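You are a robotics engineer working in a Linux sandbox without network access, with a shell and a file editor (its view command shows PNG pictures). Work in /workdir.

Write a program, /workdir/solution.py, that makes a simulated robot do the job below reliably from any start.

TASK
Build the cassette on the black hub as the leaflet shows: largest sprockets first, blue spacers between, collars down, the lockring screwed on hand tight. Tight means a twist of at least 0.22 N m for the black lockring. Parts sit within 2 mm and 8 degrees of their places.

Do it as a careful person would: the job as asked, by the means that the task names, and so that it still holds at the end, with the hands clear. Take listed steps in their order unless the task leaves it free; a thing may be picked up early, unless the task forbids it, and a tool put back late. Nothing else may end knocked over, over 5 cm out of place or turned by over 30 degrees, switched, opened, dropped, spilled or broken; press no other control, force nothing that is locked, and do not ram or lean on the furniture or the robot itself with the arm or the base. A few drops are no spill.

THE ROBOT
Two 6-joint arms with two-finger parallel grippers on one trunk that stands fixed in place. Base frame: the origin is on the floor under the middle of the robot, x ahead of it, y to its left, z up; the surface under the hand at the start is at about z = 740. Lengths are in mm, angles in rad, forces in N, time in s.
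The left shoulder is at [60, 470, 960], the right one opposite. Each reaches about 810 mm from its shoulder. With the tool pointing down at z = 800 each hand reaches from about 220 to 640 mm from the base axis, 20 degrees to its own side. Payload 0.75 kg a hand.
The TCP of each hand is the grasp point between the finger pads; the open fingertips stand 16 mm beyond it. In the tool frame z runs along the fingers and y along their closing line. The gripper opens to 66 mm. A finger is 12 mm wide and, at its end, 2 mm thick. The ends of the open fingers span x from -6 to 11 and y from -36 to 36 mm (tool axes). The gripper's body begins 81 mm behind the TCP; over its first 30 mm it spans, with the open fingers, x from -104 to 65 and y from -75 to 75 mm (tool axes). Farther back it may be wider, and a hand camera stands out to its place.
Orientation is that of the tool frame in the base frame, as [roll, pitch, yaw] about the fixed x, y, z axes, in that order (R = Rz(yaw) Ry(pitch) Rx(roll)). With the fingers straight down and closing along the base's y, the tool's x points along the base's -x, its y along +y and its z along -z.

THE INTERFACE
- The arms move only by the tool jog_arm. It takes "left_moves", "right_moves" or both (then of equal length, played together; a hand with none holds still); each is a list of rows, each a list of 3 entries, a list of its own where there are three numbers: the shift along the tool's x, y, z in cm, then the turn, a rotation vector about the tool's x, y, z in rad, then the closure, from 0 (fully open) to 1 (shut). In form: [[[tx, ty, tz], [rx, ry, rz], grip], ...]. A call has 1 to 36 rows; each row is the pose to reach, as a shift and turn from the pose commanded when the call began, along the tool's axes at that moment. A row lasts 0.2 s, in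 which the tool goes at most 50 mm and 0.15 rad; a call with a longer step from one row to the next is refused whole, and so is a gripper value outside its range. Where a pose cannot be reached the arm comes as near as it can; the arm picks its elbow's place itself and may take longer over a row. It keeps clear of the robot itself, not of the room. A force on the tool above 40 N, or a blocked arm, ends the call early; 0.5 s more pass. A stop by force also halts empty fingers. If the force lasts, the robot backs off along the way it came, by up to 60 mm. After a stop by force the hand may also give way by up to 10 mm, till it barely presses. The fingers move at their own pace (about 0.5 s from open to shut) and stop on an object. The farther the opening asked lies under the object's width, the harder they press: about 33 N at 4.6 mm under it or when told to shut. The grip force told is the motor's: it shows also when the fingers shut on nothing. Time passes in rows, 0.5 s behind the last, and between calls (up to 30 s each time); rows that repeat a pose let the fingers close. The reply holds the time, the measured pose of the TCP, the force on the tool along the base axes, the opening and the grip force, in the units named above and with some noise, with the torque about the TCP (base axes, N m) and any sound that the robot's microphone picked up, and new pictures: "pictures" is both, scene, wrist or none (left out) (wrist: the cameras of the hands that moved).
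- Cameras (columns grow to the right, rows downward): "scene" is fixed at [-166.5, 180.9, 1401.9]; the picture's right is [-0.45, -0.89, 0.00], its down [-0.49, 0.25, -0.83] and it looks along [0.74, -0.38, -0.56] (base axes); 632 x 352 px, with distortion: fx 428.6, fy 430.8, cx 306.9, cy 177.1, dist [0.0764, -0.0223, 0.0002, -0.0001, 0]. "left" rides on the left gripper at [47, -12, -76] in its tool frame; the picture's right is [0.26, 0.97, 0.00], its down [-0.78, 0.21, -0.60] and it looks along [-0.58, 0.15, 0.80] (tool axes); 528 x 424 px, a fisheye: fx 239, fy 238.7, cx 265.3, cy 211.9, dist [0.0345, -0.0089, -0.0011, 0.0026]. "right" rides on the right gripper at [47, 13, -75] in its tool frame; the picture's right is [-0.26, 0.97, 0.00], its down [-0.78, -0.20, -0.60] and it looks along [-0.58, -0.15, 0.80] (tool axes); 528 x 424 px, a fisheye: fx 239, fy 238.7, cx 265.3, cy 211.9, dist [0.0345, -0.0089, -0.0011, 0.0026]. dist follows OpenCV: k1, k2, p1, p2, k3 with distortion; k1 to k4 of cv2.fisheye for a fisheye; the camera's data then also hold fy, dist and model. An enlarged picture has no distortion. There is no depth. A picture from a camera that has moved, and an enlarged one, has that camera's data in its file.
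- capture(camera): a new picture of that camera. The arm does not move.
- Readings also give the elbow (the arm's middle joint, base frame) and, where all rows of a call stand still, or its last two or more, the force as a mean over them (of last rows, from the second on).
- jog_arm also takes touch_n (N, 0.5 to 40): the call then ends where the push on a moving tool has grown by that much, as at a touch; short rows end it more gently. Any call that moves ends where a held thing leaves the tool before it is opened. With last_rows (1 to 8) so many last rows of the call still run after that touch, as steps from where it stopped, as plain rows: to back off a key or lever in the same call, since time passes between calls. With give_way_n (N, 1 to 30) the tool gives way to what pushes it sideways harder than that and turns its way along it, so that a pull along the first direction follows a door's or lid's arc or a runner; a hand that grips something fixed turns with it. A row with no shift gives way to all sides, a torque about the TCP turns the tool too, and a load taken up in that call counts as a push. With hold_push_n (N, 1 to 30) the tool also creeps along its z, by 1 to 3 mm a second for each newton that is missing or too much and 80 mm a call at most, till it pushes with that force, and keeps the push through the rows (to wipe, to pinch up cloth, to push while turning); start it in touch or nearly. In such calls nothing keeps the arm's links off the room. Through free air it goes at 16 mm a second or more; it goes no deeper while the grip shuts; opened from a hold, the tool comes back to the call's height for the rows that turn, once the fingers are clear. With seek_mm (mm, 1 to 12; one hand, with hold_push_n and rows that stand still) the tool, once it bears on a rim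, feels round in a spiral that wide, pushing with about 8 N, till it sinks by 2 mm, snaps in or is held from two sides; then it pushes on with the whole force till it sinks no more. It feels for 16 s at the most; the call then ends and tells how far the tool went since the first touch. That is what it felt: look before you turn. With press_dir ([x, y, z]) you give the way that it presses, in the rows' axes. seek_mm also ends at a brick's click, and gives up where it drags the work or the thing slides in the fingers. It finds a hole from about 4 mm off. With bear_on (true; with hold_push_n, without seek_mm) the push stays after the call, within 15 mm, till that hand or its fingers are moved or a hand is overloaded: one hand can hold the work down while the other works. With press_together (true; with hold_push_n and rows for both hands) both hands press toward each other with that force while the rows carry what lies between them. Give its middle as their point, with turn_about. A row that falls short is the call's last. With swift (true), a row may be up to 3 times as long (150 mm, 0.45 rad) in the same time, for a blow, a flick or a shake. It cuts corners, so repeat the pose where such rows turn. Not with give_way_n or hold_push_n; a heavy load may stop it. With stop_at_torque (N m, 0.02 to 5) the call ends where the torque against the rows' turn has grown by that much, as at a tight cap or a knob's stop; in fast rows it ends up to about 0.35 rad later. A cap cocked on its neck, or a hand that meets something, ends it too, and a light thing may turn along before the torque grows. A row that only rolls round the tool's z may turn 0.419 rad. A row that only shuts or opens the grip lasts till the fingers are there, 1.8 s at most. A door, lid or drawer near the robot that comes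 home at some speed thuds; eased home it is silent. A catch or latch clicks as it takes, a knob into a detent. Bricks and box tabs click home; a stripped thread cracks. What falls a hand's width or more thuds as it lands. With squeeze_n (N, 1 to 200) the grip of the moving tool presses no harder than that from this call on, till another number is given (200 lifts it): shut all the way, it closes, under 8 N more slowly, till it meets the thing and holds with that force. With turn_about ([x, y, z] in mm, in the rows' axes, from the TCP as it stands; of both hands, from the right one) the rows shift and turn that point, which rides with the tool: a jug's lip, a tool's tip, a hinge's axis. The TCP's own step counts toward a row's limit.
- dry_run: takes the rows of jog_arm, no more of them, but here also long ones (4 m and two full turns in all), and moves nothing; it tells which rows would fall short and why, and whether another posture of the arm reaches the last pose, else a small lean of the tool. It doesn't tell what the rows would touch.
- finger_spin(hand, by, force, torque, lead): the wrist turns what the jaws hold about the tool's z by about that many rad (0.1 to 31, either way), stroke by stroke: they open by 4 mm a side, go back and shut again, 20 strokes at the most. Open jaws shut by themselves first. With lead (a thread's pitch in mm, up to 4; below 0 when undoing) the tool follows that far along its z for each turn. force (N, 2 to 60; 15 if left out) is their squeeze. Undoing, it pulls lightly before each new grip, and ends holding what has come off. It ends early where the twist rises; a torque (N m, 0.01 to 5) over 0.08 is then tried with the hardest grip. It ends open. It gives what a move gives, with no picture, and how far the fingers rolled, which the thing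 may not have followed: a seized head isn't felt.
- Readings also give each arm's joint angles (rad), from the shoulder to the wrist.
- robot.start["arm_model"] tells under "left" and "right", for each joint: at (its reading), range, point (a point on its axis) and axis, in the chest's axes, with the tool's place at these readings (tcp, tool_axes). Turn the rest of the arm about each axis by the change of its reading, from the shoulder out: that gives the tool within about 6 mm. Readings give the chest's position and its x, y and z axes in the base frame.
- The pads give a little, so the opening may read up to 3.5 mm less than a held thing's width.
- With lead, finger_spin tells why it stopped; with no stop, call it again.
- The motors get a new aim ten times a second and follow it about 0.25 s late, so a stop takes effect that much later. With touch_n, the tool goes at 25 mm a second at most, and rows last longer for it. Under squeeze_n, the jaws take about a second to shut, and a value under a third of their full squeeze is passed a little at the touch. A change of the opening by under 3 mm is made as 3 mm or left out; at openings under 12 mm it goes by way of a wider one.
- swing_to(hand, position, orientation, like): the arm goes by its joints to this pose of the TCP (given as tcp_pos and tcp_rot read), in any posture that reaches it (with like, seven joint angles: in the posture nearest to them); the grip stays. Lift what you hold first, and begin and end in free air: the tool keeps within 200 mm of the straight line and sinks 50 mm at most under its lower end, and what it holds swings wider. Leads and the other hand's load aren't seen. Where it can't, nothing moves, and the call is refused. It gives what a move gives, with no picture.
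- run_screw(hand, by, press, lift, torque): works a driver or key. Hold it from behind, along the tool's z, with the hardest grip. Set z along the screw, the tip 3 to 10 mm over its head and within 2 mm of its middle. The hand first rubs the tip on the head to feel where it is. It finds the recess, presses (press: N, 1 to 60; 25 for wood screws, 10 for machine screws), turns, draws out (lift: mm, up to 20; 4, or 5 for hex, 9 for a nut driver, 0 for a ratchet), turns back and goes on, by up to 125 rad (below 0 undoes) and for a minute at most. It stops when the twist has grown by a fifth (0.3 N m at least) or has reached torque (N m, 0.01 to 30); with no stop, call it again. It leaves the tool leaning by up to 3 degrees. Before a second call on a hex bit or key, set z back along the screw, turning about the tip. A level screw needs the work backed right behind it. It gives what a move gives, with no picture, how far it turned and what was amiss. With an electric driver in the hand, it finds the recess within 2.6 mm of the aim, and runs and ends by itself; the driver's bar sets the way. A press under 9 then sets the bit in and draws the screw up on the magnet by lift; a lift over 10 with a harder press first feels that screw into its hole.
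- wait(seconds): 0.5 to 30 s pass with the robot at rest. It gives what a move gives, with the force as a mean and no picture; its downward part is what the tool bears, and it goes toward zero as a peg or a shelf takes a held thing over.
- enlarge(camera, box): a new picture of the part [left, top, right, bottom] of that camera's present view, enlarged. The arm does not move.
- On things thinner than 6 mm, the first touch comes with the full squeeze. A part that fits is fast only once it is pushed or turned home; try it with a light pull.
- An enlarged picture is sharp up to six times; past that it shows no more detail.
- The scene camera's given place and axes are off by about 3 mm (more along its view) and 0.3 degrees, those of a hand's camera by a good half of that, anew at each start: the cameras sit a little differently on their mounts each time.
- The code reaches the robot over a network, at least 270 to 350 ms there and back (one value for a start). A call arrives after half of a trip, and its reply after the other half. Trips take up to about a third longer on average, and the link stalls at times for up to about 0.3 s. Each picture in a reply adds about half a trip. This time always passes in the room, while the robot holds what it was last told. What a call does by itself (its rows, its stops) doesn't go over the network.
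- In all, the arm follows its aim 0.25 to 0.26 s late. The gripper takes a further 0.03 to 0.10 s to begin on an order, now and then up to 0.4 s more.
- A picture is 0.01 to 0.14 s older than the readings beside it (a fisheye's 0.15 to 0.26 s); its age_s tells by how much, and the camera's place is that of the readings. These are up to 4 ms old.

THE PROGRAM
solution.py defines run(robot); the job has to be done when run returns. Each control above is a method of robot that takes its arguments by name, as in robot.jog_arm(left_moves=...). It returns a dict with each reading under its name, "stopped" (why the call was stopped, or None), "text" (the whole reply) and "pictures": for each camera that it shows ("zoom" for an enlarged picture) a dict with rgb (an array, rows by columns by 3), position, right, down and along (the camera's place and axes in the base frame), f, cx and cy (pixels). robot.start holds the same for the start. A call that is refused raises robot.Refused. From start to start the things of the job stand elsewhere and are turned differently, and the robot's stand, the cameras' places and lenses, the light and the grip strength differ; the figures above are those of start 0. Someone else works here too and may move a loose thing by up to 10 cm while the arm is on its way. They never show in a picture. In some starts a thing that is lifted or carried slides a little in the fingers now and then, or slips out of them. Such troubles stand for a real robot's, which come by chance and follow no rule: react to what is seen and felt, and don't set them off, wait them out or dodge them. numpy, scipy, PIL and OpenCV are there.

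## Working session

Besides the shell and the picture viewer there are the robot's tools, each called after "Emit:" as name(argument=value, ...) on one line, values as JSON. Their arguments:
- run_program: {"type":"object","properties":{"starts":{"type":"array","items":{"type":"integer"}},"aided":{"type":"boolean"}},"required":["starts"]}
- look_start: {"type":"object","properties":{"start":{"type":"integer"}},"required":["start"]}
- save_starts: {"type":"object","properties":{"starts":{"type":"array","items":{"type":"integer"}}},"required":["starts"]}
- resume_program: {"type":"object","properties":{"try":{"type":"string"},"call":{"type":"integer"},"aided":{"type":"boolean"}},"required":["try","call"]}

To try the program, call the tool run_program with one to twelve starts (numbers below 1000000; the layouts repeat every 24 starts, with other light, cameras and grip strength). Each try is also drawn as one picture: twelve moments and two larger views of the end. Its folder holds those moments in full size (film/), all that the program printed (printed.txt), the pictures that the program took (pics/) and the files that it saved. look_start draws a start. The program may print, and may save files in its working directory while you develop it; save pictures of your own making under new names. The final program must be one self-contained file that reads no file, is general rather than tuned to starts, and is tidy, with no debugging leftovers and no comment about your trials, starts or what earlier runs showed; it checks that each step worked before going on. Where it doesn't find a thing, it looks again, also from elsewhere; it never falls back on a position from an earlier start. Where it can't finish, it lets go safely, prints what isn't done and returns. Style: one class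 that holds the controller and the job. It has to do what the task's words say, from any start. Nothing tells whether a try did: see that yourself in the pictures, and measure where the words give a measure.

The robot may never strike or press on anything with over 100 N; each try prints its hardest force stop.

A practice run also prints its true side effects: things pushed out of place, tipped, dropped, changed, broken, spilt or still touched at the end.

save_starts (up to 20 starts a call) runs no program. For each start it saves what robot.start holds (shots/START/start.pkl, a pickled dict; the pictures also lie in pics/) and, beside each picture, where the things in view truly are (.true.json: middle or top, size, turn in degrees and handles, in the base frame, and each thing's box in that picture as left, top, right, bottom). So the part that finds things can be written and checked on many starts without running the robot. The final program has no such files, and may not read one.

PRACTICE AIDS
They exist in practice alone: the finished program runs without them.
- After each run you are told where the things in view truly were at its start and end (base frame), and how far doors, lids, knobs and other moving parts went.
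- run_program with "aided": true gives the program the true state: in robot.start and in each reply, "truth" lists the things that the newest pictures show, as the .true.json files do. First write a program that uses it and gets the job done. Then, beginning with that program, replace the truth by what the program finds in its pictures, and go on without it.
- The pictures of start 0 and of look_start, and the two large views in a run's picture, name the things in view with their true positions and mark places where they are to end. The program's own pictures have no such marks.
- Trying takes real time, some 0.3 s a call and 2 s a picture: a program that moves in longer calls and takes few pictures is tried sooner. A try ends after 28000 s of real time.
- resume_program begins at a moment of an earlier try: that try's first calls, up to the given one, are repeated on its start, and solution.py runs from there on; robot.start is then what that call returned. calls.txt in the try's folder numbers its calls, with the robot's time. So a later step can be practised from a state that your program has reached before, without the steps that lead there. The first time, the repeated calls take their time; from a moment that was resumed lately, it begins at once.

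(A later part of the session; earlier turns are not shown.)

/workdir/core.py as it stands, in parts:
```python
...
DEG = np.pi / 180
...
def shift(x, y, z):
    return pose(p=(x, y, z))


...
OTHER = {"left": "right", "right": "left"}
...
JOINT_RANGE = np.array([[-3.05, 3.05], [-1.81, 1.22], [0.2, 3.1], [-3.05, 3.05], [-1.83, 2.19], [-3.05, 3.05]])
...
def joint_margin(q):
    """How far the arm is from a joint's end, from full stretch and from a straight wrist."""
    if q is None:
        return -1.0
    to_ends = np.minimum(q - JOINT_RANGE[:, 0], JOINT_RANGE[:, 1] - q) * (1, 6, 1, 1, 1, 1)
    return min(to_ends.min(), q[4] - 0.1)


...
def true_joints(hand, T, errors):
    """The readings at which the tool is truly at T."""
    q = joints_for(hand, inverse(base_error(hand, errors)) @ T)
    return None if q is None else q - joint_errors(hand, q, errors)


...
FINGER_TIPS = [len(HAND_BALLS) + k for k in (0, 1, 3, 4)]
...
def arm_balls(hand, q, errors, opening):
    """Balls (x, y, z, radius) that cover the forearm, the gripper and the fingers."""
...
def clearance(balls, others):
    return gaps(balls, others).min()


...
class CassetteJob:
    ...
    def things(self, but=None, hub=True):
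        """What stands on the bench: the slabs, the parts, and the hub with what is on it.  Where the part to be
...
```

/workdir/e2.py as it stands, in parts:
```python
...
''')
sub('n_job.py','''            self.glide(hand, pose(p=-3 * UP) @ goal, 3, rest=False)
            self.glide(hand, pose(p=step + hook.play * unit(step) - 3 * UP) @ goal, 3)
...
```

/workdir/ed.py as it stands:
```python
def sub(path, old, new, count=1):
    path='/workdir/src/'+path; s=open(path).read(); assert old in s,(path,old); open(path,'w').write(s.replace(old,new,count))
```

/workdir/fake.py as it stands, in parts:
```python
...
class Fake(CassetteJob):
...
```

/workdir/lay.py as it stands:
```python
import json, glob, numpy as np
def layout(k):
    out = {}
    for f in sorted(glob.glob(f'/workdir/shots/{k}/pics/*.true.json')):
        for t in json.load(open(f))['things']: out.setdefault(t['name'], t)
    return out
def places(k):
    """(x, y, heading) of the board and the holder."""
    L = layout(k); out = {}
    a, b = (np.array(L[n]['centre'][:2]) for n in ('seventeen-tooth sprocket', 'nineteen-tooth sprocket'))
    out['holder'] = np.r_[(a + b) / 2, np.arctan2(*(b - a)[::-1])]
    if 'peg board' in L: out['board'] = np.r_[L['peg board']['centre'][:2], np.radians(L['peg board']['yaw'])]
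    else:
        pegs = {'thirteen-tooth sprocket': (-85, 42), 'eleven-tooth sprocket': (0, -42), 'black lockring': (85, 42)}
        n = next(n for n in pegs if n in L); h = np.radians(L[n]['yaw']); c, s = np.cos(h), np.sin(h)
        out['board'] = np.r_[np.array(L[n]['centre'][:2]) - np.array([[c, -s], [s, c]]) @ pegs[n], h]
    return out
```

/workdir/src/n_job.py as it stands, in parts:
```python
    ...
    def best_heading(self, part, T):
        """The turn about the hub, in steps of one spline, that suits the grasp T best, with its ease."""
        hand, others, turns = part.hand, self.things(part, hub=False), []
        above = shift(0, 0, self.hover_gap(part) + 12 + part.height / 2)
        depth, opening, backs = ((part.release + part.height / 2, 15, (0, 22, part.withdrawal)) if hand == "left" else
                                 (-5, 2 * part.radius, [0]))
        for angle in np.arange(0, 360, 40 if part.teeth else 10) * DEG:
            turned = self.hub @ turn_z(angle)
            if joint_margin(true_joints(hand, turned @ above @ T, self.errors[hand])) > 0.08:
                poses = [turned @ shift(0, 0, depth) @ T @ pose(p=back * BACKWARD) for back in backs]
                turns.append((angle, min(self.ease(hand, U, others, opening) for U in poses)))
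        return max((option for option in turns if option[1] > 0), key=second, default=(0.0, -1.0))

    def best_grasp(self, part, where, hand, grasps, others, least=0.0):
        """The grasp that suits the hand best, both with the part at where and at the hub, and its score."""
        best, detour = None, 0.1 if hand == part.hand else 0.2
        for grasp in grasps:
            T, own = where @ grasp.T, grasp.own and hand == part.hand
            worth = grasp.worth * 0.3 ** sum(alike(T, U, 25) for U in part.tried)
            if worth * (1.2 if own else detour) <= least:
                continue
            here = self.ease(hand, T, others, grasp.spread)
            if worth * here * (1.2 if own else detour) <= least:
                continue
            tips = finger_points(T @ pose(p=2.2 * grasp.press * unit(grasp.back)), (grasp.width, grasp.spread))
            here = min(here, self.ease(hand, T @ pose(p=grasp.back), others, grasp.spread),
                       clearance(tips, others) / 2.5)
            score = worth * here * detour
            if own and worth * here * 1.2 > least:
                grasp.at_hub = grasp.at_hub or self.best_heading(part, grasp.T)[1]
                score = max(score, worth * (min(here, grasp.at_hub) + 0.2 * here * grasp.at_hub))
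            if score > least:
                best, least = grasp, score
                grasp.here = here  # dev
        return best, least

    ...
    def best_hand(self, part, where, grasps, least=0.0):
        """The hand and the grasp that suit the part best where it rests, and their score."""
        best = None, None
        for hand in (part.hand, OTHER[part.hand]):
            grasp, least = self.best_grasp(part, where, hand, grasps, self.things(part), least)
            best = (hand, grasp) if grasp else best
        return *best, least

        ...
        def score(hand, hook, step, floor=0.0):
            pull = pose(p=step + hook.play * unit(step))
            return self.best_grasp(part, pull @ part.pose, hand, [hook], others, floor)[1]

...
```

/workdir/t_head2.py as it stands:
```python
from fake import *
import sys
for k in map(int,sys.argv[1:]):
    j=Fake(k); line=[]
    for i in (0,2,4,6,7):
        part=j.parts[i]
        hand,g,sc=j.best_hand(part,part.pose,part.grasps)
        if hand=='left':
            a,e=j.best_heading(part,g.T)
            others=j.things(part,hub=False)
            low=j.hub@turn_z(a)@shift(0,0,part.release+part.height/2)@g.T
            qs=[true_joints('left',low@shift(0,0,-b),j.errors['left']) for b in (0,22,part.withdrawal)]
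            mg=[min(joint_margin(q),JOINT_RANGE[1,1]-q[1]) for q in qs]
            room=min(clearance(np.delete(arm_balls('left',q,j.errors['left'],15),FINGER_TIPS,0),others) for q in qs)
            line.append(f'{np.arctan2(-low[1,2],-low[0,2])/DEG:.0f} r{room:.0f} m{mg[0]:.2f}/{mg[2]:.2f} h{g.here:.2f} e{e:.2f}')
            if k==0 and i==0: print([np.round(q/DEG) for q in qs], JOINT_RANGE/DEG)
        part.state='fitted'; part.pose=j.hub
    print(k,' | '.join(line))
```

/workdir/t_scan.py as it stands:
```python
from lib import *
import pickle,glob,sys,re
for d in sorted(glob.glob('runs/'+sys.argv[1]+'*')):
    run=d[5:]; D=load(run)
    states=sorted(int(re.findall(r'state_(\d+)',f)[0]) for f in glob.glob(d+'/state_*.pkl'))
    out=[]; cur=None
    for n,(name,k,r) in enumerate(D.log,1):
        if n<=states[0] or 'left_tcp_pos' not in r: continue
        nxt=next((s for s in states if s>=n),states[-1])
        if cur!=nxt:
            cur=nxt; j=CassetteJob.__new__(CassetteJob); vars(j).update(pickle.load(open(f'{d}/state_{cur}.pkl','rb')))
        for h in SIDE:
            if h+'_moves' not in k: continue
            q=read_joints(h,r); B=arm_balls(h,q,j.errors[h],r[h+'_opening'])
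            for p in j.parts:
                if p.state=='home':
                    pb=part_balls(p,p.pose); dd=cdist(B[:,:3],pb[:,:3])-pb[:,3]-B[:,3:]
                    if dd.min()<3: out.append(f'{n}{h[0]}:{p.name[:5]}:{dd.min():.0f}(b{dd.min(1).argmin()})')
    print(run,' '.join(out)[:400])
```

```bash
cd /workdir && python3 t_scan.py 047 | cut -c1-260; python3 t_scan.py 046 | cut -c1-200; grep -n "def joint_margin" -A6 src/b_geom.py
```

```text
047_start112 67l:19-to:-4(b0) 138l:19-to:-1(b0)
047_start113 
047_start114 
047_start115 63l:15-to:-0(b4) 64l:15-to:-0(b4) 65l:15-to:-0(b4) 66l:21-to:-5(b4) 66l:15-to:-0(b4) 68l:21-to:-5(b4) 68l:15-to:-0(b4) 69l:21-to:-5(b4) 69l:15-to:3(b4) 146l:15-to:-1(b4) 220l:15-to:1(b4) 295l:15-to:1(b4)
047_start116 
047_start117 
047_start118 65l:21-to:2(b9) 66l:21-to:0(b9) 67l:21-to:0(b9) 67l:19-to:1(b16) 68l:15-to:-11(b4) 349l:15-to:-2(b4)
047_start119 
047_start120 67l:19-to:-0(b4) 68l:19-to:-2(b4) 69l:21-to:-1(b10) 69l:19-to:-2(b4) 70l:21-to:-1(b10) 70l:19-to:-2(b4) 71l:21-to:2(b8) 71l:15-to:-10(b4)
047_start121 73l:15-to:-4(b4) 359r:11-to:3(b11) 360r:11-to:-6(b11)
047_start122 69l:19-to:1(b0) 70l:19-to:-1(b0) 71l:19-to:-1(b0)
047_start123 
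046_start100 64l:15-to:0(b0) 65l:15-to:-6(b0) 66l:15-to:-6(b0) 67l:15-to:2(b0) 142l:17-to:2(b4) 213l:17-to:2(b4)
046_start101 69l:15-to:-7(b4)
046_start102 73l:15-to:1(b0) 74l:15-to:-2(b0) 75l:15-to:-2(b0) 76l:15-to:-5(b0)
046_start103 
046_start104 
046_start105 
046_start106 
046_start107 
046_start108 147l:19-to:-3(b4)
046_start109 
046_start110 
046_start111 
149:def joint_margin(q):
150-    """How far the arm is from a joint's end, from full stretch and from a straight wrist."""
151-    if q is None:
152-        return -1.0
153-    to_ends = np.minimum(q - JOINT_RANGE[:, 0], JOINT_RANGE[:, 1] - q) * (1, 6, 1, 1, 1, 1)
154-    return min(to_ends.min(), q[4] - 0.1)
155-
```

```bash
cd /workdir && python3 - <<'EOF'
from ed import sub
sub('n_job.py','''        hand, others, turns = part.hand, self.things(part, hub=False), []
''','''        hand, others, turns = part.hand, self.things(part, hub=False), []
        others.balls[:, 3] += 5  # the hand is pushed about while it feels for the splines
''')
EOF
python3 build.py; python3 t_head2.py 0 1 2 4 5 6 9 19 22 | tail -9; python3 dv.py 047_start121 | sed -n 1,400p | cut -c1-200 | tail -90
```

```text
0 100 r13 m0.16/0.25 h0.43 e0.19 | 105 r13 m0.24/0.34 h0.80 e0.29 | 155 r47 m0.21/0.31 h0.21 e0.24 | 140 r33 m0.30/0.34 h0.87 e0.34 | 140 r37 m0.30/0.34 h0.57 e0.35
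1 155 r16 m0.17/0.26 h0.71 e0.20 | 155 r16 m0.21/0.31 h0.45 e0.26 | 140 r40 m0.30/0.34 h0.44 e0.34 | 140 r42 m0.30/0.34 h0.71 e0.33 | 115 r36 m0.30/0.38 h0.69 e0.34
2 155 r18 m0.17/0.26 h0.58 e0.20 | 150 r15 m0.25/0.34 h0.84 e0.30 | 140 r38 m0.30/0.34 h0.31 e0.34 | 140 r40 m0.30/0.34 h0.89 e0.34 | 115 r36 m0.30/0.38 h0.68 e0.34
4 150 r11 m0.25/0.34 h0.56 e0.30 | 150 r12 m0.25/0.35 h0.46 e0.30 | 115 r27 m0.30/0.38 h0.65 e0.34 | 115 r48 m0.30/0.38 h0.71 e0.34
5 155 r10 m0.17/0.26 h0.67 e0.20 | 105 r12 m0.24/0.34 h0.91 e0.29 | 140 r37 m0.30/0.34 h0.50 e0.34 | 140 r39 m0.30/0.34 h0.86 e0.33 | 115 r37 m0.30/0.38 h0.57 e0.34
6 150 r9 m0.20/0.30 h0.54 e0.24 | 145 r10 m0.28/0.37 h0.67 e0.26 | 145 r11 m0.28/0.38 h0.46 e0.30 | 115 r19 m0.30/0.38 h0.67 e0.34 | 140 r37 m0.30/0.34 h0.63 e0.35
9 140 r24 m0.25/0.33 h0.40 e0.29 | 140 r31 m0.30/0.34 h0.73 e0.34 | 135 r49 m0.17/0.16 h0.14 e0.18 | 140 r58 m0.30/0.34 h0.85 e0.34 | 115 r36 m0.30/0.38 h0.58 e0.34
19 165 r12 m0.06/0.15 h0.47 e0.08 | 100 r9 m0.20/0.30 h0.62 e0.25 | 140 r33 m0.30/0.34 h0.38 e0.34 | 140 r35 m0.30/0.34 h0.63 e0.33 | 115 r38 m0.30/0.38 h0.71 e0.34
22 155 r11 m0.17/0.26 h0.46 e0.20 | 150 r10 m0.25/0.34 h0.76 e0.29 | 95 r26 m0.16/0.25 h0.18 e0.19 | 140 r37 m0.30/0.34 h0.83 e0.34 | 115 r36 m0.30/0.38 h0.59 e0.34
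## done third spacer call 241 t 521.1 real 629
 grasp left face True 0.0 1.0 0.53 0.35 38.63
 close [0.21 3.93 0.53] [ 1.01 -0.11 2.74] 0.54
 take left face True 0.0 1.0 0.79 0.33
 gripped 1.1 24.7 [ 0.16 -0.16 -0.86] [0.5, -1.4, -0.5]
 wide 0.62
 seat [-0.3 0.13 -0.06] [-0.05 -0.17 -0.04] 0.47 hub [-0.07 -0.45 -0.68] 0.7
## done 17-tooth sprocket call 282 t 618.0 real 751
 grasp left face True 0.0 1.0 0.64 0.35 39.3
 close [ 0.18 -1.26 -1.41] [ 2.45 -0.16 -117.61] 0.5
 take left face True 0.0 1.0 0.5 0.35
 gripped 0.8 24.1 [ 0.65 -0.17 0.35] [1.1, -0.2, -0.2]
 wide 0.64
 seat [ 0.13 0.34 -0.18] [ 0.02 -0.23 -0.33] 0.42 hub [-0.01 -0.05 -0.49] 0.72
## done 15-tooth sprocket call 313 t 694.1 real 876
 grasp right rim True 0.0 1.0 0.78 0.72 83.25
 close [-0.44 0.63 0.22] [ 0.02 -0.02 -0.05] 0.71
 take right rim True 0.0 1.0 0.78 0.72
 gripped 54.3 23.8 [ 0.27 -0.36 -0.07] [-0.3, 0.4, 0.0]
 wide 0.76
 seat [ 0.2 -0.03 0. ] [ 0.19 -0.04 0.09] 0.5 hub [-0.57 0.88 -0.68] 0.71
## done 13-tooth sprocket call 348 t 751.8 real 967
 grasp right rim True 0.0 1.0 0.89 0.72 84.76
 close [ 0.71 -1.18 0.16] [ 0.07 -0.1 0.04] 0.71
 take right rim True 0.0 1.0 0.89 0.72
 gripped 46.0 23.8 [-0.06 0.58 0.31] [-3.7, -1.3, -0.9]
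call 363 jog_arm t 784.9 STOP stopped in row 6 (right hand): the held thing left the tool; the commanded pose is now the measured one [] [301.8, 421.1, 1081.2] [507.5, -108.9, 937.2]
call 363 heard thud
TROUBLE the 11-tooth sprocket left the fingers
(52)  confirm [605.21 -57.45 763.9 ] [-0.96 -0.18 0.2 ] 0.11
(1)  grasp right face False 0.0 1.0 0.33 None 3.33
 close [-10.13 -1.39 -1.42] [ -1.62 -4.2 167.52] 0.08
 close [ 7.91 1.02 -0.41] [ 0.22 -0.4 -103.35] 0.08
TROUBLE the 11-tooth sprocket is not in its place
(2)  confirm [ 638.5 -178.44 770.43] [-0.94 -0.02 0.35] 0.09
(10)  grasp right rim True 0.0 0.12 0.22 0.62 2.99
 close [-0.21 4.37 -1.82] [-0.12 0.55 89.67] 0.12
 close [-0.2 -0.25 -0.4 ] [ 0.54 -1.28 -127.07] 0.09
TROUBLE the 11-tooth sprocket is not in its place
(1)  grasp right face False 0.0 1.0 0.39 None 3.89
 close [ 6.42 -10.11 -2.89] [-0.59 -0.44 1.98] 0.11
 close [ 8.67 0.43 -4.08] [ 1.1 0.76 -161.68] 0.17
TROUBLE the 11-tooth sprocket is not in its place
(18) TROUBLE there is no room to grip the 11-tooth sprocket
(1)  grasp right face False 0.0 1.0 0.19 None 1.92
 close [ 2.4 -7.56 7.1 ] [ 0.64 -0.47 53.54] 0.08
 close [ 3. 1.7 -7.26] [-0.02 -0.52 33.85] 0.08
TROUBLE the 11-tooth sprocket is not in its place
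(5)  grasp right rim False 2.5 0.04 0.03 None 0.01
 close [ 5.05 1.96 10.2 ] [-0.89 -0.27 31.7 ] 0.07
 close [-1.03 0.26 10.29] [-0.88 -0.08 92.89] 0.04
TROUBLE the 11-tooth sprocket is not in its place
(5) TROUBLE there is no room to grip the 11-tooth sprocket
(2)  drag right 3.0 0.07 [ 0.6 0.48 -0.64] [ 0.09 -0.84 -0.54] [-23.49 -8.55 0. ]
 close [-2.27 3.76 -5.72] [ 0.73 0.84 101.88] 0.07
 close [ -3.45 -14.13 -14.76] [ 0.75 -0. -119.38] 0.1
TROUBLE the 11-tooth sprocket lay where it could not be gripped
(6)  confirm [ 608.44 -220.86 801.61] [-0.13 -0.14 0.98] 0.05
(19)  drag right 3.0 0.07 [ 0.43 0.63 -0.64] [-0.84 0.02 -0.54] [-13.89 -78.78 0. ]
 route lacks right 14.77 3 [138.34 -8.48]
 close [-4.71 6.84 -3.23] [ 0.57 -0.38 -111.53] 0.15
 route lacks right 1.75 2 [-18.74 -11.43]
 close [ 1.63 -1.94 0.73] [ -0.23 0.68 -34.47] 0.12
TROUBLE the 11-tooth sprocket lay where it could not be gripped
(1)  grasp right face False 0.0 1.0 0.09 None 0.91
 close [ 5.07 5.45 -0.09] [ -0.42 -0.46 -50.55] 0.18
TROUBLE the 11-tooth sprocket is not in its place
(1)  confirm [657.76 -33.2 760.72] [0.6 0.58 0.55] 0.14
(6)  confirm [631.32 26.19 791.72] [-0.14 0.12 -0.98] 0.1
(2) TROUBLE there is no room to grip the 11-tooth sprocket
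(1) TROUBLE there is no room to grip the 11-tooth sprocket
(7)  confirm [664.41 46.66 750.76] [0.75 0.2 0.63] 0.09
(11) TROUBLE there is no room to grip the 11-tooth sprocket
(4)  grasp left face False 0.0 1.0 0.21 None 4.29
 close [-6.68 -1.46 6.26] [ 3.07 1.54 -116.26] 0.07
TROUBLE the 11-tooth sprocket is not in its place
(3)  drag left 3.0 0.07 [ 0.59 -0.49 -0.64] [-0.8 -0.26 -0.54] [ 8.68 49.24 0. ]
 close [-3.82 11.17 -1.26] [ 1.17 -0.6 -119.18] 0.13
 close [-4.99 15.35 -0.47] [ 0.6 1.1 157.21] 0.12
TROUBLE the 11-tooth sprocket lay where it could not be gripped
(4)  confirm [625.91 39.06 772.11] [ 0. -0.01 1. ] 0.12
(6) TROUBLE there is no room to grip the 11-tooth sprocket
(8) TROUBLE there is no room to grip the 11-tooth sprocket
(1) TROUBLE there is no room to grip the 11-tooth sprocket
(6)  drag right 12.2 0.5 [ 0.55 0.53 -0.64] [-0.16 0.82 0.54] [-75.18 -27.36 0. ]
 close [-11.11 14.52 -3.53] [ -0.41 -0.46 117.15] 0.1
 close [ 5.86 -1.64 4.48] [ -0.67 0.38 -126.3 ] 0.11
TROUBLE the 11-tooth sprocket lay where it could not be gripped
## end call 748 t 1826.0 real 2289
```

```bash
cd /workdir && cat > t_head3.py <<'EOF'
from fake import *
for k in map(int,sys.argv[1:]):
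    j=Fake(k); part=j.parts[0]; others=j.things(part,hub=False); best=[]
    for g in part.grasps:
        if g.kind!='face' or g.worth<1: continue
        low=j.hub@shift(0,0,part.release+part.height/2)@g.T
        qs=[true_joints('left',low@shift(0,0,-b),j.errors['left']) for b in (0,22,part.withdrawal)]
        mg=min(joint_margin(q) for q in qs)
        if mg<0.15: continue
        mg=min(mg,JOINT_RANGE[1,1]-qs[0][1])
        room=min(clearance(np.delete(arm_balls('left',q,j.errors['left'],15),FINGER_TIPS,0),others) for q in qs)
        best.append((round(np.arctan2(-low[1,2],-low[0,2])/DEG),round(float(mg),2),round(room)))
    print(k,sorted(set(best)))
EOF
python3 t_head3.py 4 19 6 0
```

```text
4 [(90, 0.05, 8), (95, 0.11, -5), (100, 0.16, -16), (105, 0.2, -25), (110, 0.23, -24), (115, 0.25, -18), (120, 0.19, -19), (135, 0.16, -22), (140, 0.25, -19), (145, 0.23, -8), (150, 0.2, 3), (155, 0.17, 2), (160, 0.12, -13), (165, 0.06, -24)]
19 [(90, 0.05, -19), (95, 0.11, -23), (100, 0.16, -17), (105, 0.2, -17), (110, 0.23, -18), (115, 0.25, -22), (120, 0.19, -14), (135, 0.16, 1), (140, 0.25, -11), (145, 0.23, -24), (150, 0.2, -19), (155, 0.17, -6), (160, 0.12, 4), (165, 0.06, 12)]
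6 [(90, 0.05, 5), (90, 0.05, 15), (95, 0.11, 4), (95, 0.11, 9), (100, 0.16, -4), (105, 0.2, -14), (110, 0.23, -18), (115, 0.25, -21), (120, 0.19, -19), (135, 0.16, -22), (140, 0.25, -12), (145, 0.23, 1), (150, 0.2, 5), (150, 0.2, 9), (155, 0.17, -1), (160, 0.12, -14), (165, 0.06, -22)]
0 [(90, 0.05, 3), (90, 0.05, 11), (95, 0.11, 2), (95, 0.11, 21), (100, 0.16, 7), (100, 0.16, 13), (105, 0.2, 4), (110, 0.23, -8), (115, 0.25, -15), (120, 0.19, -14), (135, 0.16, -14), (140, 0.25, -22), (145, 0.23, -21), (150, 0.2, -11), (155, 0.17, -1), (160, 0.12, 9), (165, 0.06, 20)]
```

```bash
cd /workdir && python3 - <<'EOF'
from ed import sub
sub('n_job.py','others.balls[:, 3] += 5 ','others.balls[:, 3] += 3 ')
sub('n_job.py','''        """The hand and the grasp that suit the part best where it rests, and their score."""
        best = None, None
        for hand in (part.hand, OTHER[part.hand]):
            grasp, least = self.best_grasp(part, where, hand, grasps, self.things(part), least)
            best = (hand, grasp) if grasp else best
''','''        """The hand and the grasp that suit the part best where it rests, and their score.  A heavy part does not
        change hands if it need not."""
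        best = None, None
        for hand in (part.hand, OTHER[part.hand]):
            grasp, least = self.best_grasp(part, where, hand, grasps, self.things(part), least)
            best = (hand, grasp) if grasp else best
            if grasp and part.state == "home" and part.mass > 0.1:
                break
''')
EOF
python3 build.py; python3 t_head2.py 0 1 2 4 5 6 19 22 | tail -8; sed -n 1,60p src/z_dev.py; grep -n "spot" runs/047_start121/dev.txt | awk '{print $NF}' | sort -n | tail -30 | tr '\n' ' '
```

```text
0 100 r13 m0.16/0.25 h0.43 e0.19 | 105 r13 m0.24/0.34 h0.80 e0.29 | 155 r47 m0.21/0.31 h0.21 e0.24 | 140 r33 m0.30/0.34 h0.87 e0.34 | 140 r37 m0.30/0.34 h0.57 e0.35
1 155 r16 m0.17/0.26 h0.71 e0.20 | 155 r16 m0.21/0.31 h0.45 e0.26 | 140 r40 m0.30/0.34 h0.44 e0.34 | 140 r42 m0.30/0.34 h0.71 e0.33 | 115 r36 m0.30/0.38 h0.69 e0.34
2 150 r8 m0.20/0.30 h0.56 e0.24 | 150 r15 m0.25/0.34 h0.84 e0.30 | 140 r38 m0.30/0.34 h0.31 e0.34 | 140 r40 m0.30/0.34 h0.89 e0.34 | 115 r36 m0.30/0.38 h0.68 e0.34
4 120 r-19 m0.20/0.19 h0.74 e-1.00 | 150 r11 m0.25/0.34 h0.56 e0.30 | 150 r12 m0.25/0.35 h0.46 e0.30 | 115 r27 m0.30/0.38 h0.65 e0.34 | 115 r48 m0.30/0.38 h0.71 e0.34
5 155 r10 m0.17/0.26 h0.67 e0.20 | 105 r12 m0.24/0.34 h0.91 e0.29 | 140 r37 m0.30/0.34 h0.50 e0.34 | 140 r39 m0.30/0.34 h0.86 e0.33 | 115 r37 m0.30/0.38 h0.57 e0.34
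6 150 r9 m0.20/0.30 h0.54 e0.24 | 145 r10 m0.28/0.37 h0.67 e0.32 | 145 r11 m0.28/0.38 h0.46 e0.31 | 115 r19 m0.30/0.38 h0.67 e0.34 | 140 r37 m0.30/0.34 h0.63 e0.35
19 160 r4 m0.12/0.21 h0.62 e0.11 | 100 r9 m0.20/0.30 h0.62 e0.25 | 140 r33 m0.30/0.34 h0.38 e0.34 | 140 r35 m0.30/0.34 h0.63 e0.33 | 115 r38 m0.30/0.38 h0.71 e0.34
22 155 r11 m0.17/0.26 h0.46 e0.20 | 150 r10 m0.25/0.34 h0.76 e0.30 | 95 r26 m0.16/0.25 h0.18 e0.19 | 140 r37 m0.30/0.34 h0.83 e0.34 | 115 r36 m0.30/0.38 h0.59 e0.34


import pickle, traceback, time
np.set_printoptions(linewidth=200, suppress=True, precision=2)
LOG = []
OUT = open('dev.txt', 'w')
def say(*a):
    print(*[round(float(x), 2) if isinstance(x, (float, np.floating)) else x for x in a], file=OUT, flush=True)
class Spy:
    def __init__(self, robot):
        self._r = robot; self.start = robot.start; self.Refused = robot.Refused; self.n = 0
    def __getattr__(self, name):
        def call(**k):
            r = getattr(self._r, name)(**k); self.n += 1
            LOG.append((name, k, {a: b for a, b in r.items() if a not in ('text', 'pictures')}))
            if r.get('stopped') or any('reach' in a for a in r): say('call', self.n, name, 't', r.get('t'), 'STOP', r.get('stopped'), [(a, r[a]) for a in r if 'reach' in a], r.get('left_tcp_pos'), r.get('right_tcp_pos'))
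            if r.get('heard'): say('call', self.n, 'heard', r['heard'])
            return r
        return call
VIEWS = []
T0 = time.time()
def keep(view, tag, part=None, T=None, hub=None):
    d = next((d for d in VIEWS[::-1] if d['id'] == id(view)), None)
    if d is not None and tag == 'spot' and T is None: d['rgb'] = cv2.resize(d['rgb'], None, fx=1/3, fy=1/3, interpolation=cv2.INTER_AREA)
    if d is not None: d.update(tag=tag, part=part and part.name, fit=T, hub=hub, covers=view.covers, guess=None if part is None else part.pose)
def mark(job, name):
    say('##', name, 'call', job.robot.n, 't', job.reply.get('t'), 'real', int(time.time() - T0))
    state = {k: v for k, v in vars(job).items() if k != 'robot' and not callable(v)}
    state['reply'] = {k: v for k, v in job.reply.items() if k != 'pictures'}
    state['arms'] = {h: Record(**vars(a)) for h, a in job.arms.items()}
    for a in state['arms'].values():
        if a.lens is not None: a.lens = Record(**{**vars(a.lens), 'rgb': np.zeros(a.lens.rgb.shape, bool)[..., :1], 'free': None, 'maps': None})
    pickle.dump(state, open('state_%d.pkl' % job.robot.n, 'wb'))
def dev(job_steps, resume=None):
    def run(robot):
        if resume:
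            job = CassetteJob.__new__(CassetteJob); vars(job).update(pickle.load(open('/workdir/runs/%s/state_%d.pkl' % resume, 'rb')))
            job.robot = Spy(robot); job.robot.n = resume[1]
        else:
            job = CassetteJob(Spy(robot))
        def placed(v, _f=job.placed):
            v = _f(v); d = {k: x for k, x in vars(v).items() if k not in ('free', 'maps')}; d['rgb'] = np.clip(v.rgb * v.balance + 0.5, 0, 255).astype('u1'); d['call'] = job.robot.n
            d['tools'] = {h: job.tool(h) for h in SIDE}; d['open'] = {h: job.reply[h + '_opening'] for h in SIDE}; d['id'] = id(v)
            VIEWS.append(d); return v
        job.placed = placed
        try:
            job_steps(job)
        except Exception:
            print(traceback.format_exc()[-1500:]); say('CRASH', traceback.format_exc()[-1500:])
        say('## end call', job.robot.n, 't', job.reply.get('t'), 'real', int(time.time() - T0))
        pickle.dump(dict(log=LOG, views=VIEWS, errors=job.errors, places=job.places, hub=job.hub), open('log.pkl', 'wb'))
    return run
run = dev(CassetteJob.build)
0.2 0.2 0.21 0.21 0.21 0.22 0.22 0.22 0.22 0.22 0.22 0.22 0.22 0.23 0.23 0.23 0.23 0.23 0.23 0.23 0.23 0.24 0.24 0.24 0.24 0.25 0.25 0.25 0.26 0.28 
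```

```bash
cd /workdir && python3 - <<'EOF'
from ed import sub
sub('n_job.py','''        """The hand and the grasp that suit the part best where it rests, and their score.  A heavy part does not
        change hands if it need not."""
''','''        """The hand and the grasp that suit the part best where it rests, and their score."""
''')
sub('n_job.py','''            if grasp and part.state == "home" and part.mass > 0.1:
                break
''','')
sub('n_job.py','''        best, detour = None, 0.1 if hand == part.hand else 0.2
''','''        best, detour = None, 0.1 if hand == part.hand else 0.2  # the worth of a grasp that asks for a change of hands
        if part.mass > 0.1 and part.state == "home":
            detour /= 20
''')
EOF
python3 build.py; python3 t_head2.py 0 4 19 | tail -3; grep -n "spot" runs/047_start121/dev.txt | head -60 | cut -c1-150
```

```text
0 100 r13 m0.16/0.25 h0.43 e0.19 | 105 r13 m0.24/0.34 h0.80 e0.29 | 155 r47 m0.21/0.31 h0.21 e0.24 | 140 r33 m0.30/0.34 h0.87 e0.34 | 140 r37 m0.30/0.34 h0.57 e0.35
4 90 r8 m0.05/0.14 h0.44 e0.06 | 150 r11 m0.25/0.34 h0.56 e0.30 | 150 r12 m0.25/0.35 h0.46 e0.30 | 115 r27 m0.30/0.38 h0.65 e0.34 | 115 r48 m0.30/0.38 h0.71 e0.34
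19 160 r4 m0.12/0.21 h0.62 e0.11 | 100 r9 m0.20/0.30 h0.62 e0.25 | 140 r33 m0.30/0.34 h0.38 e0.34 | 140 r35 m0.30/0.34 h0.63 e0.33 | 115 r38 m0.30/0.38 h0.71 e0.34
181:  spot [ 482.29 -123.04  745.  ] [ 498.99 -111.92  777.03] [0.01 0.11 0.99] 0.13
182:  spot [ 412.29 -123.04  745.  ] [ 454.05 -129.93  788.55] [-0.91  0.05 -0.42] 0.12
183:  spot [ 482.29 -193.04  745.  ] [ 508.96 -209.97  758.35] [ 0.21 -0.94 -0.25] 0.13
184:  spot [482.29 -53.04 745.  ] [491.88 -81.9  756.8 ] [-0.   -1.    0.06] 0.11
185:  spot [ 552.29 -123.04  745.  ] [ 503.44 -115.74  774.77] [-0.73  0.46  0.51] 0.14
186:  spot [ 412.29 -193.04  745.  ] [ 413.6  -224.61  756.5 ] [-0.56  0.74  0.37] 0.12
187:  spot [412.29 -53.04 745.  ] [421.34 -51.82 798.15] [0.53 0.52 0.67] 0.15
188:  spot [ 552.29 -193.04  745.  ] [ 520.92 -153.79  781.28] [-0.05 -0.06 -1.  ] 0.1
189:  spot [552.29 -53.04 745.  ] [586.83 -32.   783.21] [0.23 0.31 0.92] 0.13
190:  spot [ 470. -140.  745.] [ 476.57 -126.93  764.94] [-0.51  0.7  -0.51] 0.12
191:  spot [470. -70. 745.] [512.61 -92.51 785.07] [ 0.38 -0.77  0.52] 0.12
192:  spot [ 540. -140.  745.] [ 529.46 -110.71  789.43] [ 0.96  0.23 -0.14] 0.18
193:  spot [540. -70. 745.] [544.19 -86.21 760.36] [0.07 0.71 0.71] 0.15
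194:  spot [ 400. -140.  745.] [ 439.98 -159.36  814.23] [-0.79  0.04  0.61] 0.09
195:  spot [ 470. -210.  745.] [ 500.71 -240.06  768.25] [ 0.81 -0.18 -0.56] 0.18
196:  spot [400. -70. 745.] [415.24 -58.04 816.36] [-0.67 -0.73  0.13] 0.17
197:  spot [ 540. -210.  745.] [ 509.79 -214.92  756.07] [-0.17  0.9   0.39] 0.1
198:  spot [ 400. -210.  745.] [ 405.07 -223.66  764.95] [-0.23  0.76  0.61] 0.15
199:  spot [510.82 -98.39 877.78] [513.76 -95.82 882.41] [-0.02  0.04  1.  ] 0.2
200:  spot [ 482.29 -123.04  745.  ] [491.38 -99.67 759.38] [ 0.44 -0.08  0.89] 0.11
201:  spot [ 412.29 -123.04  745.  ] [443.92 -90.27 814.6 ] [0.01 0.07 1.  ] 0.11
202:  spot [ 482.29 -193.04  745.  ] [ 466.54 -206.88  763.8 ] [-0.07 -0.11  0.99] 0.08
203:  spot [482.29 -53.04 745.  ] [466.69 -85.92 793.35] [0.56 0.13 0.82] 0.17
204:  spot [ 552.29 -123.04  745.  ] [ 501.56 -125.95  762.37] [-0.58 -0.75  0.3 ] 0.12
205:  spot [ 412.29 -193.04  745.  ] [ 415.7  -228.39  778.76] [-0.11  0.18 -0.98] 0.15
206:  spot [412.29 -53.04 745.  ] [430.36 -30.43 783.42] [-0.91 -0.21  0.35] 0.13
207:  spot [ 552.29 -193.04  745.  ] [ 573.91 -171.57  792.57] [-0.1   0.13 -0.99] 0.17
208:  spot [552.29 -53.04 745.  ] [539.56 -60.55 753.5 ] [ 0.41 -0.18  0.89] 0.14
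209:  spot [ 470. -140.  745.] [ 463.5  -130.47  792.51] [-0.39  0.92  0.03] 0.16
210:  spot [470. -70. 745.] [463.62 -88.54 800.57] [-0.96 -0.12 -0.27] 0.18
211:  spot [ 540. -140.  745.] [ 532.44 -103.31  742.68] [-0.01 -0.06  1.  ] 0.12
212:  spot [540. -70. 745.] [555.74 -58.11 741.98] [-0.37 -0.04 -0.93] 0.14
213:  spot [ 400. -140.  745.] [ 400.97 -175.17  791.6 ] [ 0.07 -0.6   0.79] 0.17
214:  spot [ 470. -210.  745.] [ 471.34 -214.81  756.14] [-0.03 -0.35  0.94] 0.11
215:  spot [400. -70. 745.] [433.65 -64.11 785.75] [0.54 0.25 0.81] 0.13
216:  spot [ 540. -210.  745.] [ 559.32 -175.92  804.11] [ 0.06 -0.35  0.94] 0.15
217:  spot [ 400. -210.  745.] [ 418.7  -237.75  770.04] [-0.08  0.15 -0.98] 0.16
218:  spot [510.82 -98.39 877.78] [512.38 -98.72 892.27] [ 0.19 -0.05  0.98] 0.16
219:  spot [ 482.29 -123.04  745.  ] [485.85 -86.67 771.2 ] [-0.74 -0.67  0.06] 0.12
220:  spot [ 412.29 -123.04  745.  ] [ 422.04 -148.22  767.24] [-0.57  0.73  0.37] 0.16
221:  spot [ 482.29 -193.04  745.  ] [ 481.19 -146.71  772.3 ] [ 0.94 -0.32  0.08] 0.15
222:  spot [482.29 -53.04 745.  ] [469.08 -83.54 795.86] [0.05 0.14 0.99] 0.16
223:  spot [ 552.29 -123.04  745.  ] [ 541.69 -116.42  784.25] [ 0.89  0.2  -0.42] 0.12
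224:  spot [ 412.29 -193.04  745.  ] [ 424.12 -149.63  772.86] [-0.54  0.77  0.33] 0.18
225:  spot [412.29 -53.04 745.  ] [426.83 -15.09 770.01] [ 0.29 -0.89  0.34] 0.17
226:  spot [ 552.29 -193.04  745.  ] [ 511.85 -190.43  812.72] [ 0.06 -1.   -0.07] 0.14
227:  spot [552.29 -53.04 745.  ] [539.3  -93.84 760.77] [-0.97 -0.02  0.25] 0.13
228:  spot [ 570. -140.  745.] [ 617.15 -122.66  770.78] [ 0.96  0.19 -0.21] 0.14
229:  spot [570. -70. 745.] [547.66 -88.05 773.54] [-0.15  0.7   0.7 ] 0.15
230:  spot [ 570. -210.  745.] [ 588.89 -196.63  758.77] [-0.85  0.35 -0.38] 0.18
231:  spot [ 640. -140.  745.] [ 657.59 -125.48  788.34] [ 0.99  0.15 -0.08] 0.2
232:  spot [640. -70. 745.] [612.21 -53.52 763.53] [-0.98 -0.09  0.19] 0.22
234:  spot [ 640. -210.  745.] [ 688.26 -205.63  759.43] [ 0.12 -0.93 -0.33] 0.22
239:  spot [ 688.26 -205.63  745.  ] [ 704.86 -215.26  759.48] [-0.97 -0.25 -0.04] 0.17
240:  spot [ 618.26 -205.63  745.  ] [ 633.5  -184.72  785.31] [-0.96 -0.06  0.27] 0.22
242:  spot [ 688.26 -275.63  745.  ] [ 669.71 -279.87  764.06] [-0.54 -0.8   0.28] 0.15
243:  spot [ 688.26 -135.63  745.  ] [ 663.8  -121.47  762.34] [-0.8   0.13 -0.58] 0.18
244:  spot [ 758.26 -205.63  745.  ] [ 742.87 -232.09  767.13] [-0.57  0.77  0.3 ] 0.13
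245:  spot [ 618.26 -275.63  745.  ] [ 653.83 -292.78  767.19] [-0.99  0.1   0.07] 0.17
246:  spot [ 618.26 -135.63  745.  ] [ 634.42 -185.82  786.1 ] [-0.92 -0.16  0.35] 0.19
```

```bash
cd /workdir && python3 dv.py 047_start122 | cut -c1-200 | awk '/done 11-tooth/{f=1} f' | head -90; sed -n 1,40p src/zz_probe.py
```

```text
## done 11-tooth sprocket call 392 t 845.8 real 1134
 grasp right rim True 0.0 1.0 0.66 0.69 75.31
 close [11.44 -1.62 9.38] [ 0. 0. -0.] 0.04
 close [ 8.78 7.93 -3.88] [-0. -0. -0.] 0.05
slab board [-97.87 430.08 0.14]
 grasp left rim True 0.0 0.5 0.22 None 2.24
 close [ 7.08 0.9 -1.37] [0.01 0.01 0. ] 0.06
 close [10.39 2.58 -3.18] [ 0.01 0. -0. ] 0.06
TROUBLE the lockring is not in its place
(3)  confirm [477.76 -54.08 751.57] [0.59 0.11 0.8 ] 0.16
(3)  confirm [483.22 -54.06 737.04] [ 0.01 -0.2 0.98] 0.17
(5)  confirm [481.95 -50.35 738.93] [ 0.16 -0.26 0.95] 0.17
(4)  confirm [478.38 -51.48 742.06] [0.11 0.31 0.94] 0.19
(2)  confirm [546.87 -55.77 738.2 ] [-0. 0.04 -1. ] 0.08
(2)  confirm [551.14 -59.6 706.17] [-0.01 -0.01 1. ] 0.0
(1)  confirm [487.72 -54.75 717.24] [ 0.13 -0.03 0.99] 0.0
(1)  confirm [582.67 22.33 739.86] [ 0.13 -0.01 -0.99] 0.0
(1)  confirm [463.5 47.84 766.46] [ 0.07 -0.82 0.57] 0.0
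(2)  confirm [420.69 42.24 772.32] [ 0.1 -0.81 0.57] 0.0
(16)  confirm [490.63 -46.1 733.44] [ 0.01 -0.1 -1. ] 0.18
(1)  spot [514.09 69.86 745. ] [522.14 105.42 776.94] [-0.1 0.02 0.99] 0.29
 confirm [516.45 102.61 789.45] [ 0.12 -0.15 -0.98] 0.0
(2)  confirm [475.99 -55.81 764.57] [0.26 0.6 0.76] 0.0
(4)  route lacks right 14.83 3 [138.61 13.7 ]
 confirm [550.39 -52.1 737.78] [0.13 0.13 0.98] 0.19
 route lacks right 17.15 5 [ 14.95 137.93]
(1)  confirm [482.12 -59.34 718.36] [-0.12 -0.08 0.99] 0.0
(5)  confirm [551.68 102.75 766.43] [-0.01 0.12 0.99] 0.0
(6)  confirm [ 552.34 -143.48 736.48] [0.14 0.1 0.98] 0.2
(1)  confirm [ 484.62 -150.94 748.29] [-0. -0. 1.] 0.15
(3)  confirm [ 475.28 -261.11 734.31] [ 0.05 -0.21 0.98] 0.0
(2)  spot [516.37 -98. 878.53] [ 541.31 -112.65 856.75] [ 0.04 -0.03 1. ] 0.56
 confirm [ 539.5 -108.93 868.79] [-0.18 -0.05 -0.98] 0.16
(5)  drag right 3.0 0.07 [ 0.47 0.61 -0.64] [ 0.28 -0.79 -0.54] [-40. -69.28 0. ]
 route lacks right 3.96 3 [138.53 11.03]
 close [ -7.7 -11.44 6.12] [ 0.51 1.27 -0. ] 0.1
 close [ 8.5 3.76 -7.72] [0.58 3.15 0. ] 0.15
TROUBLE the lockring lay where it could not be gripped
(1)  grasp right face False 0.0 1.0 0.07 None 0.66
 close [8.6 4.81 1.27] [-0.97 -1.17 0. ] 0.1
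 close [14.35 -1.39 -2.26] [ 0.26 -0.07 0. ] 0.18
TROUBLE the lockring is not in its place
(2)  route lacks right 3.14 5 [34.76 14.27]
 confirm [549.02 -93.19 761.24] [-0.7 0.03 0.71] 0.1
 route lacks right 3.7 5 [16.73 36.62]
(4)  confirm [ 542.82 -117.51 764.55] [ 0.63 -0.37 0.68] 0.09
(4)  drag right 7.0 0.5 [ 0.46 0.61 -0.64] [-0.29 0.79 0.54] [ -8.68 -49.24 0. ]
 route lacks right 2.02 3 [138.95 -8.44]
 close [ 7.52 2.59 -9.05] [-0.74 0.69 0. ] 0.14
 close [ 0.43 0.6 -6.86] [-1.47 0.86 -0. ] 0.12
TROUBLE the lockring lay where it could not be gripped
call 666 jog_arm t 1575.6 STOP stopped in row 10 (right hand): the force on the tool passed its limit at 40 N (the readings are from after the stop); the commanded pose is now the measured one [] [300
TROUBLE stopped in row 10 (right hand): the force on the tool passed its limit at 40 N (the readings are from after the stop); the commanded pose is now the measured one
(2)  confirm [546.36 -85.14 752.07] [ 0.38 -0.1 0.92] 0.07
(9) TROUBLE there is no room to grip the lockring
(1) TROUBLE there is no room to grip the lockring
(2)  confirm [655.1 -90. 812.98] [ 0.5 -0.49 0.71] 0.0
(3) TROUBLE there is no room to grip the lockring
(3)  drag right 3.0 0.07 [ 0.46 0.61 -0.64] [ 0.29 -0.79 -0.54] [ -8.68 -49.24 0. ]
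 route lacks right 8.1 3 [138.78 -5.38]
 close [-8.01 0.94 1.21] [-0.46 0.44 0. ] 0.13
 route lacks right 0.28 2 [-9.43 1.78]
 close [-8.12 -9.46 4.48] [-0.55 -0.01 0. ] 0.18
TROUBLE the lockring lay where it could not be gripped
(1)  grasp right face False 0.0 1.0 0.02 None 0.19
 close [ 9.23 0.53 -3.13] [-1.21 -0.39 0. ] 0.15
 close [-1.89 7.44 14.24] [ 0.99 1.79 -0. ] 0.12
TROUBLE the lockring is not in its place
(1)  drag right 3.0 0.07 [ 0.65 0.41 -0.64] [-0.76 0.35 -0.54] [ -8.68 -49.24 0. ]
 route lacks right 5.73 3 [138.51 -8.05]
 close [11.95 12.14 -9.08] [-0.1 1.5 0. ] 0.11
call 745 jog_arm t 1784.7 STOP stopped in row 6 (right hand): the force on the tool passed its limit at 40 N (the readings are from after the stop); the commanded pose is now the measured one [] [300.
TROUBLE stopped in row 6 (right hand): the force on the tool passed its limit at 40 N (the readings are from after the stop); the commanded pose is now the measured one
call 748 jog_arm t 1789.8 STOP stopped in row 8 (right hand): the force on the tool passed its limit at 40 N (the readings are from after the stop); the commanded pose is now the measured one [] [300.
 drag right 3.0 0.07 [ 0.65 0.41 -0.64] [-0.76 0.35 -0.54] [ -8.68 -49.24 0. ]
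 route lacks right 5.83 2 [-11.44 -8.05]
 close [ 7.34 -5.27 9.16] [-1.52 -0.04 0. ] 0.19
 route lacks right 0.95 2 [ -7.89 -13.92]
call 753 jog_arm t 1799.4 STOP stopped in row 7 (right hand): the force on the tool passed its limit at 40 N (the readings are from after the stop); the commanded pose is now the measured one [] [300.
TROUBLE stopped in row 7 (right hand): the force on the tool passed its limit at 40 N (the readings are from after the stop); the commanded pose is now the measured one
call 756 jog_arm t 1804.3 STOP stopped in row 7 (right hand): the force on the tool passed its limit at 40 N (the readings are from after the stop); the commanded pose is now the measured one [] [300.
 grasp right face False 0.0 1.0 0.01 None 0.09
 route lacks right 11.17 3 [-11.22 30.31]
call 759 jog_arm t 1809.6 STOP stopped in row 7 (right hand): the force on the tool passed its limit at 40 N (the readings are from after the stop); the commanded pose is now the measured one [] [300.
TROUBLE stopped in row 7 (right hand): the force on the tool passed its limit at 40 N (the readings are from after the stop); the commanded pose is now the measured one
call 762 jog_arm t 1813.9 STOP stopped in row 5 (right hand): the force on the tool passed its limit at 40 N (the readings are from after the stop); the commanded pose is now the measured one [] [300.
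 drag right 3.0 0.07 [ 0.65 0.41 -0.64] [-0.76 0.35 -0.54] [ -8.68 -49.24 0. ]
 route lacks right 6.41 2 [-11.56 -8.05]
 close [ 5.65 -4.71 9.12] [0.37 1.11 0. ] 0.21
 route lacks right 0.56 2 [ -7.62 -13.92]
def dropper(job,plan):
    spy=job.robot; real=Spy.__getattr__(spy,'jog_arm')
    def jog_arm(**k):
        hand='left' if 'left_moves' in k else 'right'; rows=k[hand+'_moves']; part=job.arms[hand].load
        if part and part.name in plan and len(rows)>4:
            n=plan[part.name]; plan[part.name]-=len(rows)
            if n<len(rows)-2 or plan[part.name]<=0:
                del plan[part.name]; n=max(1,min(n,len(rows)-2)); c=max(0,1-(job.opening(hand)+12)/66)
                r=real(**{hand+'_moves':rows[:n-1]+[[a,b,c] for a,b,_ in rows[n-1:n+2]]})
                r=real(**{hand+'_moves':[[[0,0,0],[0,0,0],c]]*2}); job.note(r)
                say('## drop',part.name,(job.tool(hand)@job.arms[hand].held)[:3,3],(job.tool(hand)@job.arms[hand].held)[:3,2])
                r=real(**{hand+'_moves':[[[0,0,-1],[0,0,0],c]]*2+[[[0,0,-1],[0,0,0],1.0]]*4})
                return {**r,'stopped':'probe'}
        return real(**k)
    spy.jog_arm=jog_arm
def probe(job):
    rng=np.random.default_rng(int(job.robot.start['left_tcp_pos'][0]*10)+SEED)
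    dropper(job,{p.name:int(rng.integers(*ROWS)) for p in job.parts if rng.random()<SHARE})
    for hand in SIDE: job.fix_aim(hand, job.arms[hand].q)
    job.insist(4,job.survey); job.insist(4,job.find_hub); mark(job,'surveyed')
    for k,part in enumerate(job.parts[:COUNT]):
        try: job.insist(7,job.mount,part)
        except RuntimeError as e:
            say('## GAVE UP',part.name,e,part.state)
            job.insist(3,job.clear_hands)
            if part.state!='fitted':
                part.state='gone'
                for later in job.parts[k+1:-1]: later.bottom-=part.height
    job.insist(3,job.clear_hands)
SEED,SHARE,COUNT,ROWS=3,0.55,11,(5,60)
run=dev(probe)
```

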